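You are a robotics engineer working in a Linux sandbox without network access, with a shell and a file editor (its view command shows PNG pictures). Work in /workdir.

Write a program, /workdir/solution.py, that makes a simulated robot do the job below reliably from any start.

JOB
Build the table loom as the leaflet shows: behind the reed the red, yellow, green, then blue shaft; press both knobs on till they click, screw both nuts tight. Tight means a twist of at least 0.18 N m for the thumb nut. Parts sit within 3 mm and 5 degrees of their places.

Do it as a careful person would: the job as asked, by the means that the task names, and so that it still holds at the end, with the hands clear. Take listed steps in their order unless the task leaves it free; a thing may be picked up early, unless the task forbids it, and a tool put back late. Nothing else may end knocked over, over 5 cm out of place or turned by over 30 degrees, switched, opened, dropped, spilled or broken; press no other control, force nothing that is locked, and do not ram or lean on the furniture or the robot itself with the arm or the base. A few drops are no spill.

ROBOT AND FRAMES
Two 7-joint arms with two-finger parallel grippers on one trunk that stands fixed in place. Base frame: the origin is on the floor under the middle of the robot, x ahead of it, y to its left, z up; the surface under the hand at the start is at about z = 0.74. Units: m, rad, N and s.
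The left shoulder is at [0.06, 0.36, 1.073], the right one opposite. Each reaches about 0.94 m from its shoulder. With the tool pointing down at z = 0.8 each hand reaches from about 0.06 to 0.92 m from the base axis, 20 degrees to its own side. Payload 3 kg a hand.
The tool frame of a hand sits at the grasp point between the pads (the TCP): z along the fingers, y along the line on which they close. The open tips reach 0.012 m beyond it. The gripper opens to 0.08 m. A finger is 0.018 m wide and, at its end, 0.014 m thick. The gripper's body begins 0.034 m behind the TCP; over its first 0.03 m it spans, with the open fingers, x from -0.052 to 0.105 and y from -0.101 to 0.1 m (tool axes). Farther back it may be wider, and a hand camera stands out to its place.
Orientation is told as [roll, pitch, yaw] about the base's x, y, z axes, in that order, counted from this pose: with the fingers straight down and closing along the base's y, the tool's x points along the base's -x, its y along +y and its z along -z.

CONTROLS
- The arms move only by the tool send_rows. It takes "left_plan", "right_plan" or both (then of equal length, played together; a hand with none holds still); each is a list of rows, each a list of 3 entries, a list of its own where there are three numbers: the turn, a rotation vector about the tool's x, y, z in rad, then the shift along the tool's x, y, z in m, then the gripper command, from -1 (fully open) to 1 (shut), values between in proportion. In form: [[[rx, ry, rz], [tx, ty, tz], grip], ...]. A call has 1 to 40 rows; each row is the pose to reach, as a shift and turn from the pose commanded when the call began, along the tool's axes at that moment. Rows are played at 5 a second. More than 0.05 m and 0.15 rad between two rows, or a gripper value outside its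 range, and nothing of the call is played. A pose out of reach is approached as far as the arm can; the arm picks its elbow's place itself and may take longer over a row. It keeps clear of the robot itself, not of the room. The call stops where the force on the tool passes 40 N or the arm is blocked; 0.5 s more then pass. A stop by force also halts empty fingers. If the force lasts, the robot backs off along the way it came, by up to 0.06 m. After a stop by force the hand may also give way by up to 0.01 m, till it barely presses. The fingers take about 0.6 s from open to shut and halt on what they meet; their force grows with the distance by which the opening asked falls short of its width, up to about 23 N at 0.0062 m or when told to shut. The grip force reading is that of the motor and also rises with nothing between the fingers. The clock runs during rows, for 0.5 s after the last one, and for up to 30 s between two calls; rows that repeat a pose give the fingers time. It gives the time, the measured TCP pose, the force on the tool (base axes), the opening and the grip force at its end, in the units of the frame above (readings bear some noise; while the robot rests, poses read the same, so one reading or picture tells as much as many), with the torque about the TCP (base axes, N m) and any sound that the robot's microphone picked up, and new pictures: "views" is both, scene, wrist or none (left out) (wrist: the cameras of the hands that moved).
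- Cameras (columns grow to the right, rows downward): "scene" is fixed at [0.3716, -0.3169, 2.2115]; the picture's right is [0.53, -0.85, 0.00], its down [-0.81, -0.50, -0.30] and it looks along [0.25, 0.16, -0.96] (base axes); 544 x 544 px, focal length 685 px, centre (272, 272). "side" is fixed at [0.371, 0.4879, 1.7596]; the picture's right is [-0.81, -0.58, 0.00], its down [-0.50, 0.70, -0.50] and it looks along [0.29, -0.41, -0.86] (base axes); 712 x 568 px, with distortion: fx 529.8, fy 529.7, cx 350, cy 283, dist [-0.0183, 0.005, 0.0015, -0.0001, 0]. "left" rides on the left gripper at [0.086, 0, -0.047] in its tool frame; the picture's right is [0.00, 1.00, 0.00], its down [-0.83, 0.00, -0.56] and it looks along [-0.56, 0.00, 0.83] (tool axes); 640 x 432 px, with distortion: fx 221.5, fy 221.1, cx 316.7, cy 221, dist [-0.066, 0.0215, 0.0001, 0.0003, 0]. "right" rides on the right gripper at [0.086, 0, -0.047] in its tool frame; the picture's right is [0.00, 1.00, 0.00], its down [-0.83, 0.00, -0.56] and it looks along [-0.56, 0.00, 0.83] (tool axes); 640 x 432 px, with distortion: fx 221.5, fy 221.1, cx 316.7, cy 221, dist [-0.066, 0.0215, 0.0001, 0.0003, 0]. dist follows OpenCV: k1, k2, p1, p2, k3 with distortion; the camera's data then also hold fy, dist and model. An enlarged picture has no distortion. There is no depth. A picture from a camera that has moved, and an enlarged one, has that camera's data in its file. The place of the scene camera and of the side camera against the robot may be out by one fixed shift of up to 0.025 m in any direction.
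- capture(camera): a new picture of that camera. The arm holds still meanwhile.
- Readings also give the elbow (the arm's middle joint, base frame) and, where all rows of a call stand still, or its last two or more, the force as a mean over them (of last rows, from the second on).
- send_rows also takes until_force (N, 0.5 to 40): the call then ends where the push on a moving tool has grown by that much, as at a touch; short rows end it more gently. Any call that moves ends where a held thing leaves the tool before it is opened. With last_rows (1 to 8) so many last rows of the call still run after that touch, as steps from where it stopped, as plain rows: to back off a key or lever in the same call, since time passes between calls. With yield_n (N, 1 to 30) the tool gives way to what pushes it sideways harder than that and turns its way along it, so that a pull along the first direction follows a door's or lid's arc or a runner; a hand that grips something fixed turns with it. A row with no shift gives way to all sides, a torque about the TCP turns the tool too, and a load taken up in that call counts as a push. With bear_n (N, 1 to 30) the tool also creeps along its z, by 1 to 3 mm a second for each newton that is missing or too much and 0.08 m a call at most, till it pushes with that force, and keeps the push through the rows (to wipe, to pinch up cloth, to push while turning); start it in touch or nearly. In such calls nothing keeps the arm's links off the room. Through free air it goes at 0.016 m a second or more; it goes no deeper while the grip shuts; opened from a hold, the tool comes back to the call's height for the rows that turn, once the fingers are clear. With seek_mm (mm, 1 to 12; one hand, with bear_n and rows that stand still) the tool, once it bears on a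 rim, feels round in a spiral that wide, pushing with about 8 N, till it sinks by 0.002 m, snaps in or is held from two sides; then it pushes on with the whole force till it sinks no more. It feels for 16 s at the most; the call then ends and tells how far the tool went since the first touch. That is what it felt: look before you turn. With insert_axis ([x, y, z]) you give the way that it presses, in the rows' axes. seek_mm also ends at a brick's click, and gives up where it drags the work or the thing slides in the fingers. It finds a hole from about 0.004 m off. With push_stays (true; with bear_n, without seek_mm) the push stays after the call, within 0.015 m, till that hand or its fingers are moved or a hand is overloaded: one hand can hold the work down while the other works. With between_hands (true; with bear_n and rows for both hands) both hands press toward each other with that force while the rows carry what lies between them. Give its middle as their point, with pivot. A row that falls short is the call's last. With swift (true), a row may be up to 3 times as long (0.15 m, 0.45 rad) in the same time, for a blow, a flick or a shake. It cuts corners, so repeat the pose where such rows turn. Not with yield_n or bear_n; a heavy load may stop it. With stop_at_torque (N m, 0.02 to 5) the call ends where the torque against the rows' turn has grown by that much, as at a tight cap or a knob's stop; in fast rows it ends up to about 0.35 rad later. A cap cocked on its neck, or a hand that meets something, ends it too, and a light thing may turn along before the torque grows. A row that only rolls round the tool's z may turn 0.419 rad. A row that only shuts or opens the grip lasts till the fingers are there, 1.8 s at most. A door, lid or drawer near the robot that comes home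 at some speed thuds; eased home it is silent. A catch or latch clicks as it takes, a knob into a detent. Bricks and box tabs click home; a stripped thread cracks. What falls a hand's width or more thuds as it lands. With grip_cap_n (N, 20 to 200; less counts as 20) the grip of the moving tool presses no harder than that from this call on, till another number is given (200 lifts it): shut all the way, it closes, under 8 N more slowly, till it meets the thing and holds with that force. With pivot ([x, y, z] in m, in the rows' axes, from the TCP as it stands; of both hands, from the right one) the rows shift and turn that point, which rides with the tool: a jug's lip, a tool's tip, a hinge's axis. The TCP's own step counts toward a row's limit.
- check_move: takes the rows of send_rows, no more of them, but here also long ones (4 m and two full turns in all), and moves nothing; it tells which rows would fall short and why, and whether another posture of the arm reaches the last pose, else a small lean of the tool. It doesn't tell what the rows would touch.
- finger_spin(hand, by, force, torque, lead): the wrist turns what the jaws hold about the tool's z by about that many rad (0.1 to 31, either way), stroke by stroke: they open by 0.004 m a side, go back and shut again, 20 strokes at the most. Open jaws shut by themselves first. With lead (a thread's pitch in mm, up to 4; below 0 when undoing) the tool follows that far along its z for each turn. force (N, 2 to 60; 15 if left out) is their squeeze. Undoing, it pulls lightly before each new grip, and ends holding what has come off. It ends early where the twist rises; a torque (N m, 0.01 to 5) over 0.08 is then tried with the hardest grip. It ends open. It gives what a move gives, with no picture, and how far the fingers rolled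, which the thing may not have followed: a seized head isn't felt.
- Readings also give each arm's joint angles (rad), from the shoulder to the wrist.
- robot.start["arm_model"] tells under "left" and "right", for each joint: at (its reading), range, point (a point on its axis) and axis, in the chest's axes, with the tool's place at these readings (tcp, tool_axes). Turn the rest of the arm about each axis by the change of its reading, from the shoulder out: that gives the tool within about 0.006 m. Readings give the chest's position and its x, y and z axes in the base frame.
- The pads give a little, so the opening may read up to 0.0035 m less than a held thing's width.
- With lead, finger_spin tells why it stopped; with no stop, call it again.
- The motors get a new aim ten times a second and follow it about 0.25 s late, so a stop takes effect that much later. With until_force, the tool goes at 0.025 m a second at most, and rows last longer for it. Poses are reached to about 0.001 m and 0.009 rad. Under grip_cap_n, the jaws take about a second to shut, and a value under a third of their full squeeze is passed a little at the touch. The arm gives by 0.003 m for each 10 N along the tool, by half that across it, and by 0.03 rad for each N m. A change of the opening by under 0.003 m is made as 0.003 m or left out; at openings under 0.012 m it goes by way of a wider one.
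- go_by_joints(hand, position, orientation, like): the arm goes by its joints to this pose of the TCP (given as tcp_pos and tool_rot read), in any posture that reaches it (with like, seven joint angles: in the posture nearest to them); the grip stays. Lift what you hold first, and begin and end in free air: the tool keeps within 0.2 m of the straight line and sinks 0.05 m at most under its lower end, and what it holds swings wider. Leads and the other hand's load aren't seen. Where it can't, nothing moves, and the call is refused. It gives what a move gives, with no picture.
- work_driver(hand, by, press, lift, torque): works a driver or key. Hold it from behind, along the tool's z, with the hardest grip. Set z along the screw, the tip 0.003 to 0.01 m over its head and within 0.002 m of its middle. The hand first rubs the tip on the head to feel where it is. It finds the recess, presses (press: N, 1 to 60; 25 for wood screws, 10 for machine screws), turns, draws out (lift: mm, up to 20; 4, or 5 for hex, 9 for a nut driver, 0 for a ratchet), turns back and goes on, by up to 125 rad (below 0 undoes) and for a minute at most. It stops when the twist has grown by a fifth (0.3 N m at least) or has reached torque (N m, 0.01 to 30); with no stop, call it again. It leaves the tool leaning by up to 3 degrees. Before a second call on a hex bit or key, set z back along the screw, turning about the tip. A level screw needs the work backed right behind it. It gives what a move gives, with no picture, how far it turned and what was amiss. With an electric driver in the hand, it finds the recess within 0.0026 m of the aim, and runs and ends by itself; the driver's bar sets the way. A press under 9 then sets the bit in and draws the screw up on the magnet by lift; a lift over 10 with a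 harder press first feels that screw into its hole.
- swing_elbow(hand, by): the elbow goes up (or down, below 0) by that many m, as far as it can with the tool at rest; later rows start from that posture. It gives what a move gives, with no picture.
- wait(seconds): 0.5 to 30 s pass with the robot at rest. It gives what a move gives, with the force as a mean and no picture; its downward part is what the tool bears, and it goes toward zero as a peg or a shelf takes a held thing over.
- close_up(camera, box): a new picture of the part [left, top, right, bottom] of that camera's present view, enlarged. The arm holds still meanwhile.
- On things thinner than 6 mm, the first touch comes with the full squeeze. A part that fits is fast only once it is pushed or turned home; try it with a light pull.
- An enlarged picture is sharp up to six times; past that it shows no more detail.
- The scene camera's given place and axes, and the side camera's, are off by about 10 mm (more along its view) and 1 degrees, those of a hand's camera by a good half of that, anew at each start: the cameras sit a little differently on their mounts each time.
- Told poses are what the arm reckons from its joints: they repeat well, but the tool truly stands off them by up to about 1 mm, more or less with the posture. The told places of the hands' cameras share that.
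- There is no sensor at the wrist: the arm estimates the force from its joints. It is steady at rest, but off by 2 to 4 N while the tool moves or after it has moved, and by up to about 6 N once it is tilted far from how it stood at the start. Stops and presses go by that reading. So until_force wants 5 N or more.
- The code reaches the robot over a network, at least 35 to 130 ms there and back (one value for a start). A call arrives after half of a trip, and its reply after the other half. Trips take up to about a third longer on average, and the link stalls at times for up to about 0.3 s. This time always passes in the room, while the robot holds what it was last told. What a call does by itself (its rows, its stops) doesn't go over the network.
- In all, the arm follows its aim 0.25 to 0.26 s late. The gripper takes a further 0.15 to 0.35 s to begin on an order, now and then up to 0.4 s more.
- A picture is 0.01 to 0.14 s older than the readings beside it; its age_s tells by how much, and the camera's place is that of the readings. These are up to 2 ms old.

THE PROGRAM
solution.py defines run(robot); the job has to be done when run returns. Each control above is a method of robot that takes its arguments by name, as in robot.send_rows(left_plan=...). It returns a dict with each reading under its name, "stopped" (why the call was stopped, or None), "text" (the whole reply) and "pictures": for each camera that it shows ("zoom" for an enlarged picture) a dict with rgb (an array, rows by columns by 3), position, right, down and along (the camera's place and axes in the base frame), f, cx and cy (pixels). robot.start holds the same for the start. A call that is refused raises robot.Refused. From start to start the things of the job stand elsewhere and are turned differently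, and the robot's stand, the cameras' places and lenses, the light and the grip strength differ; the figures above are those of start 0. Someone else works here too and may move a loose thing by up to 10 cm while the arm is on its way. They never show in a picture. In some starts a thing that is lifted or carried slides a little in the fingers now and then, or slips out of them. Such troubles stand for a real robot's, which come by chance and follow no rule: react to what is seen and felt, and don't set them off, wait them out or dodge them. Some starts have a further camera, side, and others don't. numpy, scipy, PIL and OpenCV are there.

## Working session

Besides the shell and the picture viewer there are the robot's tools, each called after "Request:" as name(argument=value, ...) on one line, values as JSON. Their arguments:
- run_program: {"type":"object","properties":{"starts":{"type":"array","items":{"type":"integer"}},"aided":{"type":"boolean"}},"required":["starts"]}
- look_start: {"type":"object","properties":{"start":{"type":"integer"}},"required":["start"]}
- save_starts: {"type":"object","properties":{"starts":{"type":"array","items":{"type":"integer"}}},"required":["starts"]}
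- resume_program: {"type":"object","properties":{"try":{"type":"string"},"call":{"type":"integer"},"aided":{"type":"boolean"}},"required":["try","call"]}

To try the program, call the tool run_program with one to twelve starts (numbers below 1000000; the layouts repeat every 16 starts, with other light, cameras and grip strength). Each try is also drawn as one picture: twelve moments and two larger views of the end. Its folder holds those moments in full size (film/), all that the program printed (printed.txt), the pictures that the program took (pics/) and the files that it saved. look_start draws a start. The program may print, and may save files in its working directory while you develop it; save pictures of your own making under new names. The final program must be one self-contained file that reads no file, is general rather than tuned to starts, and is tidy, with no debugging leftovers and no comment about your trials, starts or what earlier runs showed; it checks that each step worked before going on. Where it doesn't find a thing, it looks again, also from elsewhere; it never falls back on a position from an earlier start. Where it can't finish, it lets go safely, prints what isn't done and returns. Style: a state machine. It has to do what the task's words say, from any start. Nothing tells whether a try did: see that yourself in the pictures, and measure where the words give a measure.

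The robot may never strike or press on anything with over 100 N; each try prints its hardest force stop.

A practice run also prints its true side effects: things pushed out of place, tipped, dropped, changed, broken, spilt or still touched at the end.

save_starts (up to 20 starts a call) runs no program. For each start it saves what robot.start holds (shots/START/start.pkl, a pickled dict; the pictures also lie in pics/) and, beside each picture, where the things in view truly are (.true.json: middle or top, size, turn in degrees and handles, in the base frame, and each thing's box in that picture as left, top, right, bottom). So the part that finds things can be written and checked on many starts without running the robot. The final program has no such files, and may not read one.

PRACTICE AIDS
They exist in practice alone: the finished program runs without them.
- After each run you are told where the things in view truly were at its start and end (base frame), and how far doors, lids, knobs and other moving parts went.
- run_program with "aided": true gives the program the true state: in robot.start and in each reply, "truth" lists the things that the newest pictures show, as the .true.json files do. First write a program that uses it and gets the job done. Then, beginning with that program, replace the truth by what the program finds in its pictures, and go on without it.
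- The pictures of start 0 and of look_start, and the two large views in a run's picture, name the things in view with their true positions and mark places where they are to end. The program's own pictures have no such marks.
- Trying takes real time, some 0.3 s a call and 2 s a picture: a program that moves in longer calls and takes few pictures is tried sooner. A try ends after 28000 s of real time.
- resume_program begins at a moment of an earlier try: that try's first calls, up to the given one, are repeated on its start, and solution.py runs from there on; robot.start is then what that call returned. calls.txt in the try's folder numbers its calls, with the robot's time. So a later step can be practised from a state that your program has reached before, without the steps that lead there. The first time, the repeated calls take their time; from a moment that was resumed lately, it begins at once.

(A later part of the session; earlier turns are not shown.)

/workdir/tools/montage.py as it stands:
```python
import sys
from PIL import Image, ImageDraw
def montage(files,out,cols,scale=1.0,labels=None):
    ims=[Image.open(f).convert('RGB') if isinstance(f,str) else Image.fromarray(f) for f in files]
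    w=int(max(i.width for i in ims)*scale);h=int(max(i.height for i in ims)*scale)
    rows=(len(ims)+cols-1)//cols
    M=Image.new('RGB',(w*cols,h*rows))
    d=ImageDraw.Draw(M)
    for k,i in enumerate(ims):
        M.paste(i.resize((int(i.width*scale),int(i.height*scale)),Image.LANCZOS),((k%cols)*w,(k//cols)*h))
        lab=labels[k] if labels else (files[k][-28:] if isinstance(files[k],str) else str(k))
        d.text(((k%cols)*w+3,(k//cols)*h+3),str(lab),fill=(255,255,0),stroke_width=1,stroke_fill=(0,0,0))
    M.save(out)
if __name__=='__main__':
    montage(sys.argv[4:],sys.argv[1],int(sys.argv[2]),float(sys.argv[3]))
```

View /workdir/tmp/m1.png

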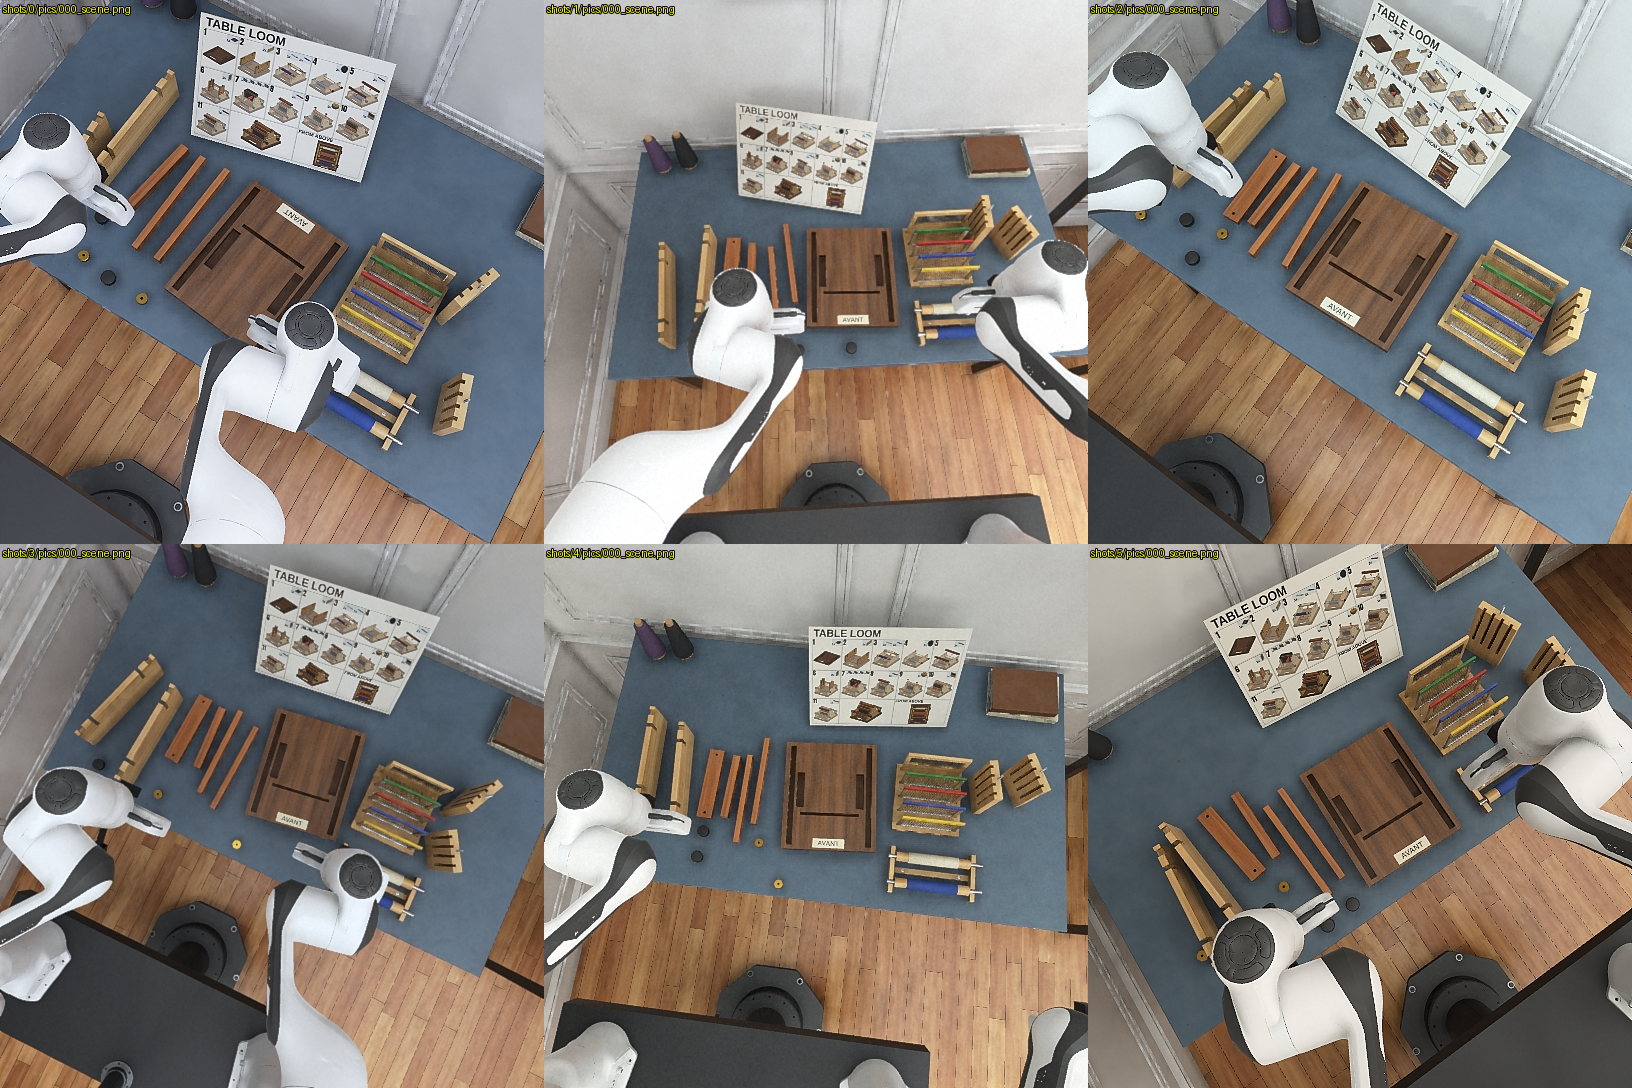

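View /workdir/tmp/m2.png

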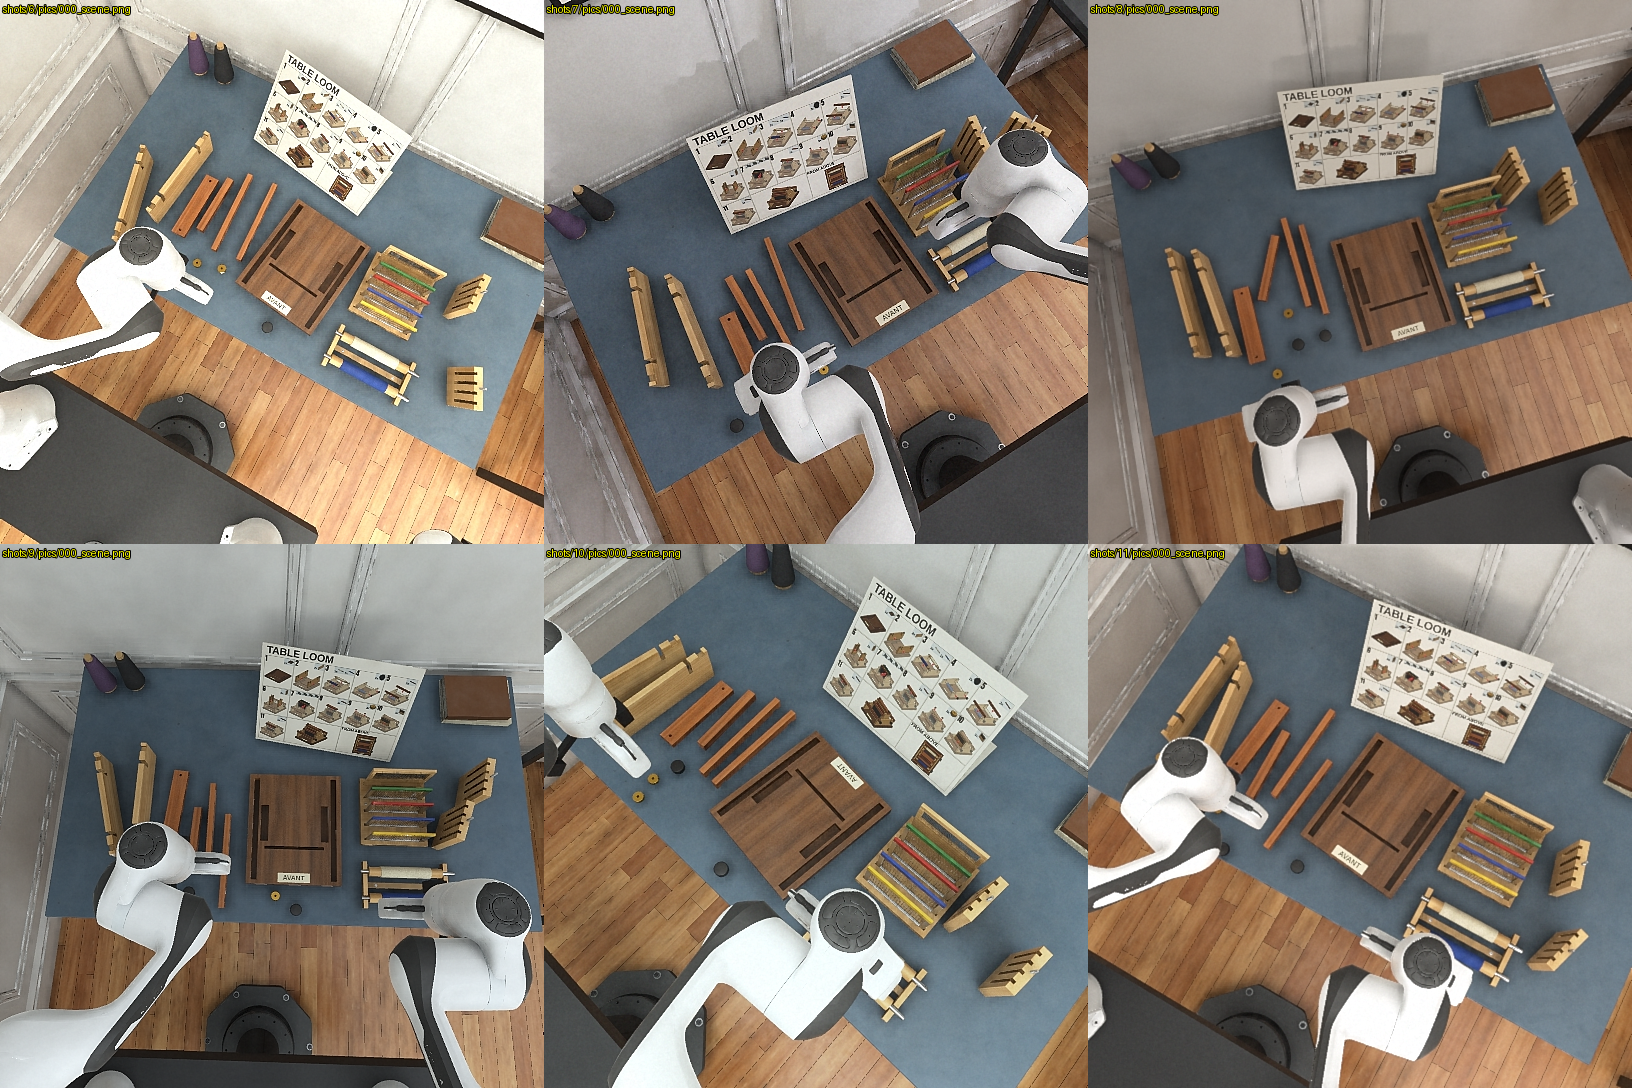

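View /workdir/tmp/m3.png

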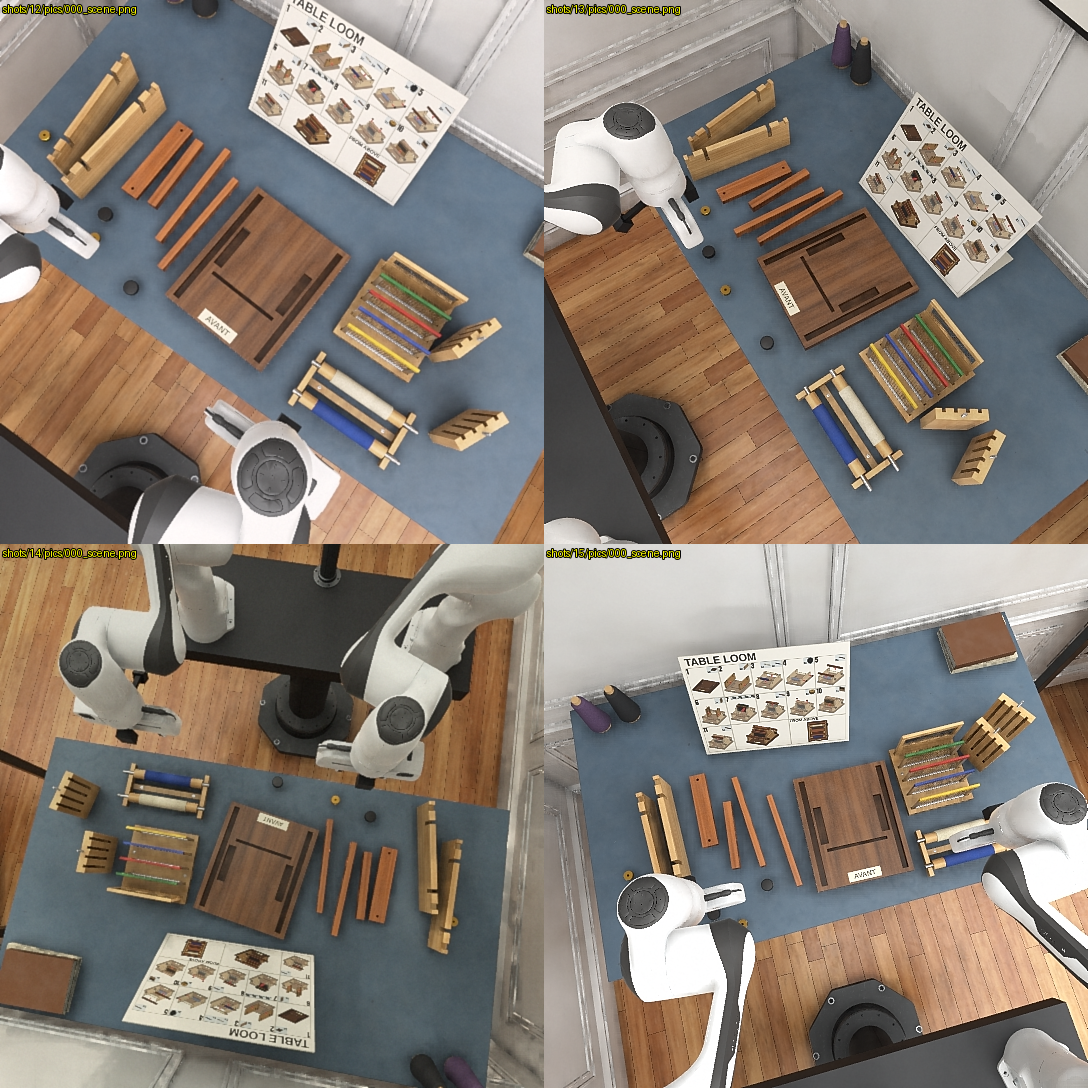

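```bash
cd /workdir; cat > solution.py <<'E'
import numpy as np
def run(robot):
    print([m for m in dir(robot) if not m.startswith('_')])
    # start 4: leaflet box 264..430 x 82..183
    for box in ([262,80,352,140],[345,80,435,140],[262,125,352,185],[345,125,435,185],[235,195,335,315],[345,200,505,360],[85,160,235,345]):
        r=robot.close_up(camera='scene',box=box)
        print(r['text'],{k:(v if k!='rgb' else v.shape) for k,v in r['pictures']['zoom'].items()})
    print(r.keys())
    print(robot.start.keys())
    print(robot.start.get('truth'))
E
```

```text
(no output)
```

Request:
run_program(starts=[4], aided=true)

```text
start 4: the program ran to its end; ended at 1 s after 7 calls; force stops 0; side effects: none; picture: runs/002_start4/film.png
truly, at the start (base frame, m): loom base middle [0.817, -0.155, 0.753], turned -85.0 degrees; loom side middle [0.815, 0.277, 0.79], turned -84.0 degrees; breast beam middle [0.84, 0.055, 0.753], turned 0.0 degrees; castle post middle [0.869, -0.579, 0.837], turned -81.0 degrees; loom side middle [0.852, 0.378, 0.79], turned -87.0 degrees; breast beam middle [0.78, 0.097, 0.753], turned 0.0 degrees; castle post middle [0.902, -0.688, 0.837], turned -67.0 degrees; cloth roller middle [0.588, -0.473, 0.761], turned 0.0 degrees; warp roller middle [0.662, -0.473, 0.761], turned 180.0 degrees; red heddle shaft middle [0.84, -0.44, 0.797], turned -90.0 degrees; yellow heddle shaft middle [0.756, -0.44, 0.797], turned -90.0 degrees; green heddle shaft middle [0.882, -0.44, 0.797], turned -90.0 degrees; blue heddle shaft middle [0.798, -0.44, 0.797], turned -90.0 degrees; loom reed middle [0.924, -0.44, 0.812], turned -90.0 degrees; reed cap middle [0.812, 0.14, 0.752], turned -2.0 degrees; castle top middle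 [0.816, 0.202, 0.748], turned -1.0 degrees
truly, at the end (base frame, m): loom base middle [0.817, -0.155, 0.753], turned -85.0 degrees; loom side middle [0.815, 0.277, 0.79], turned -84.0 degrees; breast beam middle [0.84, 0.055, 0.753], turned 0.0 degrees; castle post middle [0.869, -0.579, 0.837], turned -81.0 degrees; loom side middle [0.852, 0.378, 0.79], turned -87.0 degrees; breast beam middle [0.78, 0.097, 0.753], turned 0.0 degrees; castle post middle [0.902, -0.688, 0.837], turned -67.0 degrees; cloth roller middle [0.588, -0.473, 0.761], turned 0.0 degrees; warp roller middle [0.662, -0.473, 0.761], turned 180.0 degrees; red heddle shaft middle [0.84, -0.44, 0.797], turned -90.0 degrees; yellow heddle shaft middle [0.756, -0.44, 0.797], turned -90.0 degrees; green heddle shaft middle [0.882, -0.44, 0.797], turned -90.0 degrees; blue heddle shaft middle [0.798, -0.44, 0.797], turned -90.0 degrees; loom reed middle [0.924, -0.44, 0.812], turned -90.0 degrees; reed cap middle [0.812, 0.14, 0.752], turned -2.0 degrees; castle top middle [0.816, 0.202, 0.748], turned -1.0 degrees
_pos', 'right_tool_rot', 'right_ft_force', 'right_wrist_torque', 'right_gripper_width', 'right_finger_force', 'right_joint angles', 'right_elbow', 'chest position', 'chest axes', 'truth', 'pictures', 'arm_model'])
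[{'name': 'loom base', 'centre': [0.817, -0.155, 0.753], 'size': [0.27, 0.324, 0.026], 'yaw': -85.0, 'tilt': 0, 'foot_top_z': [0.74, 0.766]}, {'name': 'loom side', 'centre': [0.815, 0.277, 0.79], 'size': [0.016, 0.3, 0.1], 'yaw': -84.0, 'tilt': 0, 'foot_top_z': [0.74, 0.84]}, {'name': 'breast beam', 'centre': [0.84, 0.055, 0.753], 'size': [0.268, 0.016, 0.026], 'yaw': 0.0, 'tilt': 0, 'foot_top_z': [0.74, 0.766]}, {'name': 'castle post', 'centre': [0.869, -0.579, 0.837], 'size': [0.022, 0.106, 0.194], 'yaw': -81.0, 'tilt': 0, 'foot_top_z': [0.74, 0.934]}, {'name': 'loom side', 'centre': [0.852, 0.378, 0.79], 'size': [0.016, 0.3, 0.1], 'yaw': -87.0, 'tilt': 0, 'foot_top_z': [0.74, 0.84]}, {'name': 'breast beam', 'centre': [0.78, 0.097, 0.753], 'size': [0.268, 0.016, 0.026], 'yaw': 0.0, 'tilt': 0, 'foot_top_z': [0.74, 0.766]}, {'name': 'castle post', 'centre': [0.902, -0.688, 0.837], 'size': [0.022, 0.106, 0.194], 'yaw': -67.0, 'tilt': 0, 'foot_top_z': [0.74, 0.934]}, {'name': 'cloth roller', 'centre': [0.588, -0.473, 0.761], 'size': [0.031, 0.031, 0.264], 'yaw': 0.0, 'tilt': 90, 'foot_top_z': [0.743, 0.779]}, {'name': 'warp roller', 'centre': [0.662, -0.473, 0.761], 'size': [0.031, 0.031, 0.264], 'yaw': 180.0, 'tilt': 90, 'foot_top_z': [0.743, 0.779]}, {'name': 'red heddle shaft', 'centre': [0.84, -0.44, 0.797], 'size': [0.166, 0.006, 0.105], 'yaw': -90.0, 'tilt': 0, 'foot_top_z': [0.745, 0.85]}, {'name': 'yellow heddle shaft', 'centre': [0.756, -0.44, 0.797], 'size': [0.166, 0.006, 0.105], 'yaw': -90.0, 'tilt': 0, 'foot_top_z': [0.745, 0.85]}, {'name': 'green heddle shaft', 'centre': [0.882, -0.44, 0.797], 'size': [0.166, 0.006, 0.105], 'yaw': -90.0, 'tilt': 0, 'foot_top_z': [0.745, 0.85]}, {'name': 'blue heddle shaft', 'centre': [0.798, -0.44, 0.797], 'size': [0.166, 0.006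, 0.105], 'yaw': -90.0, 'tilt': 0, 'foot_top_z': [0.745, 0.85]}, {'name': 'loom reed', 'centre': [0.924, -0.44, 0.812], 'size': [0.17, 0.008, 0.135], 'yaw': -90.0, 'tilt': 0, 'foot_top_z': [0.745, 0.88]}, {'name': 'reed cap', 'centre': [0.812, 0.14, 0.752], 'size': [0.19, 0.022, 0.024], 'yaw': -2.0, 'tilt': 0, 'foot_top_z': [0.74, 0.764]}, {'name': 'castle top', 'centre': [0.816, 0.202, 0.748], 'size': [0.212, 0.044, 0.016], 'yaw': -1.0, 'tilt': 0, 'foot_top_z': [0.74, 0.756]}]
```

```bash
cd /workdir; ls -R runs/002_start4 | head -60; cat runs/002_start4/printed.txt | cut -c1-600; cat runs/002_start4/calls.txt
```

```text
runs/002_start4:
calls.txt
film
film.png
pics
printed.txt
solution.py

runs/002_start4/film:
00_0s.png
01_0s.png
02_0s.png
03_0s.png
04_0s.png
05_0s.png
06_1s.png
07_1s.png
08_1s.png
09_1s.png
10_1s.png
11_1s.png

runs/002_start4/pics:
000_left.json
000_left.png
000_right.json
000_right.png
000_scene.json
000_scene.png
000_side.json
000_side.png
001_zoom.json
001_zoom.png
002_zoom.json
002_zoom.png
003_zoom.json
003_zoom.png
004_zoom.json
004_zoom.png
005_zoom.json
005_zoom.png
006_zoom.json
006_zoom.png
007_zoom.json
007_zoom.png
['Refused', 'start']
6.04 times; it has an f, cx and cy of its own {'position': array([ 0.4763, -0.1762,  1.9622]), 'right': array([ 0.1184, -0.993 ,  0.    ]), 'down': array([-0.9684, -0.1155, -0.2212]), 'along': array([ 0.2196,  0.0262, -0.9752]), 'f': 2503.2, 'cx': 60.4, 'cy': 1251.2, 'age_s': 0.031, 'rgb': (544, 544, 3)}
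6.04 times; it has an f, cx and cy of its own {'position': array([ 0.4763, -0.1762,  1.9622]), 'right': array([ 0.1184, -0.993 ,  0.    ]), 'down': array([-0.9684, -0.1155, -0.2212]), 'along': array([ 0.2196,  0.0262, -0.9752]), 'f': 2503.2, 'cx': -441.2, 'cy': 1251.2, 'age_s': 0.044, 'rgb': (544, 544, 3)}
6.04 times; it has an f, cx and cy of its own {'position': array([ 0.4763, -0.1762,  1.9622]), 'right': array([ 0.1184, -0.993 ,  0.    ]), 'down': array([-0.9684, -0.1155, -0.2212]), 'along': array([ 0.2196,  0.0262, -0.9752]), 'f': 2503.2, 'cx': 60.4, 'cy': 979.2, 'age_s': 0.038, 'rgb': (544, 544, 3)}
6.04 times; it has an f, cx and cy of its own {'position': array([ 0.4763, -0.1762,  1.9622]), 'right': array([ 0.1184, -0.993 ,  0.    ]), 'down': array([-0.9684, -0.1155, -0.2212]), 'along': array([ 0.2196,  0.0262, -0.9752]), 'f': 2503.2, 'cx': -441.2, 'cy': 979.2, 'age_s': 0.051, 'rgb': (544, 544, 3)}
4.53 times; it has an f, cx and cy of its own {'position': array([ 0.4763, -0.1762,  1.9622]), 'right': array([ 0.1184, -0.993 ,  0.    ]), 'down': array([-0.9684, -0.1155, -0.2212]), 'along': array([ 0.2196,  0.0262, -0.9752]), 'f': 1877.4, 'cx': 213.1, 'cy': 349.1, 'age_s': 0.044, 'rgb': (544, 544, 3)}
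3.40 times; it has an f, cx and cy of its own {'position': array([ 0.4763, -0.1762,  1.9622]), 'right': array([ 0.1184, -0.993 ,  0.    ]), 'down': array([-0.9684, -0.1155, -0.2212]), 'along': array([ 0.2196,  0.0262, -0.9752]), 'f': 1408.0, 'cx': -248.2, 'cy': 244.8, 'age_s': 0.038, 'rgb': (544, 544, 3)}
2.94 times; it has an f, cx and cy of its own {'position': array([ 0.4763, -0.1762,  1.9622]), 'right': array([ 0.1184, -0.993 ,  0.    ]), 'down': array([-0.9684, -0.1155, -0.2212]), 'along': array([ 0.2196,  0.0262, -0.9752]), 'f': 1217.8, 'cx': 601.3, 'cy': 329.3, 'age_s': 0.041, 'rgb': (544, 544, 3)}
dict_keys(['stopped', 'text', '2.94 times; it has an f, cx and cy of its own', 'truth', 'pictures'])
dict_keys(['stopped', 'text', 't', 'left_tcp_pos', 'left_tool_rot', 'left_ft_force', 'left_wrist_torque', 'left_gripper_width', 'left_finger_force', 'left_joint angles', 'left_elbow', 'right_tcp_pos', 'right_tool_rot', 'right_ft_force', 'right_wrist_torque', 'right_gripper_width', 'right_finger_force', 'right_joint angles', 'right_elbow', 'chest position', 'chest axes', 'truth', 'pictures', 'arm_model'])
[{'name': 'loom base', 'centre': [0.817, -0.155, 0.753], 'size': [0.27, 0.324, 0.026], 'yaw': -85.0, 'tilt': 0, 'foot_top_z': [0.74, 0.766]}, {'name': 'loom side', 'centre': [0.815, 0.277, 0.79], 'size': [0.016, 0.3, 0.1], 'yaw': -84.0, 'tilt': 0, 'foot_top_z': [0.74, 0.84]}, {'name': 'breast beam', 'centre': [0.84, 0.055, 0.753], 'size': [0.268, 0.016, 0.026], 'yaw': 0.0, 'tilt': 0, 'foot_top_z': [0.74, 0.766]}, {'name': 'castle post', 'centre': [0.869, -0.579, 0.837], 'size': [0.022, 0.106, 0.194], 'yaw': -81.0, 'tilt': 0, 'foot_top_z': [0.74, 0.934]}, {'name': 'loom side', 'centre': [0.852,
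1 0.1 s close_up
2 0.2 s close_up
3 0.2 s close_up
4 0.3 s close_up
5 0.4 s close_up
6 0.4 s close_up
7 0.5 s close_up
```

View /workdir/runs/002_start4/film.png

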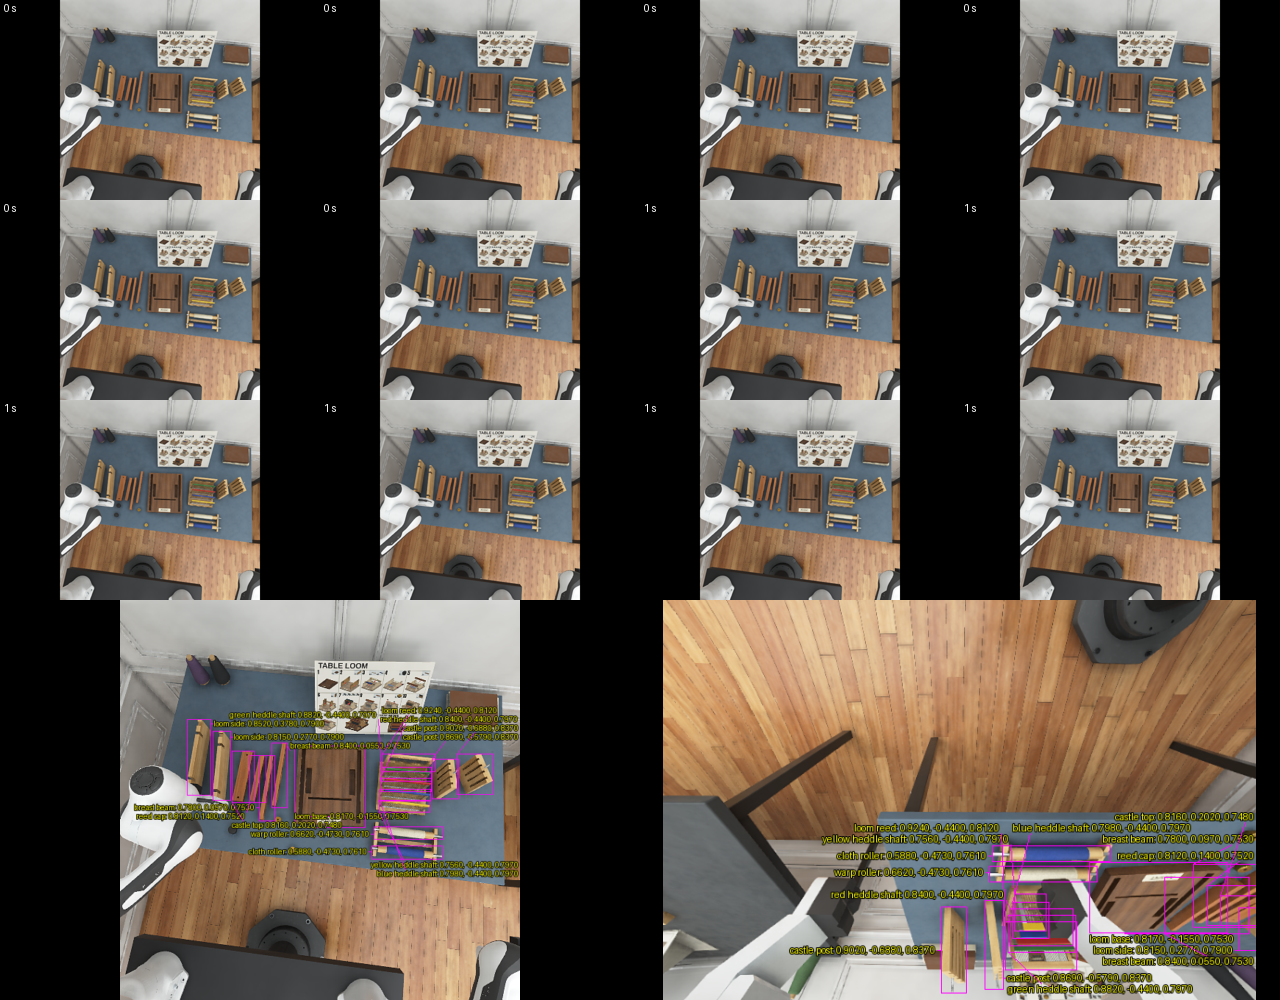

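```bash
cd /workdir; P=runs/002_start4/pics; python3 tools/montage.py tmp/m1.png 2 1.5 $P/00{1,2,3,4}_zoom.png; python3 tools/montage.py tmp/m2.png 2 1.5 $P/00{5,6,7}_zoom.png
```

```text
(no output)
```

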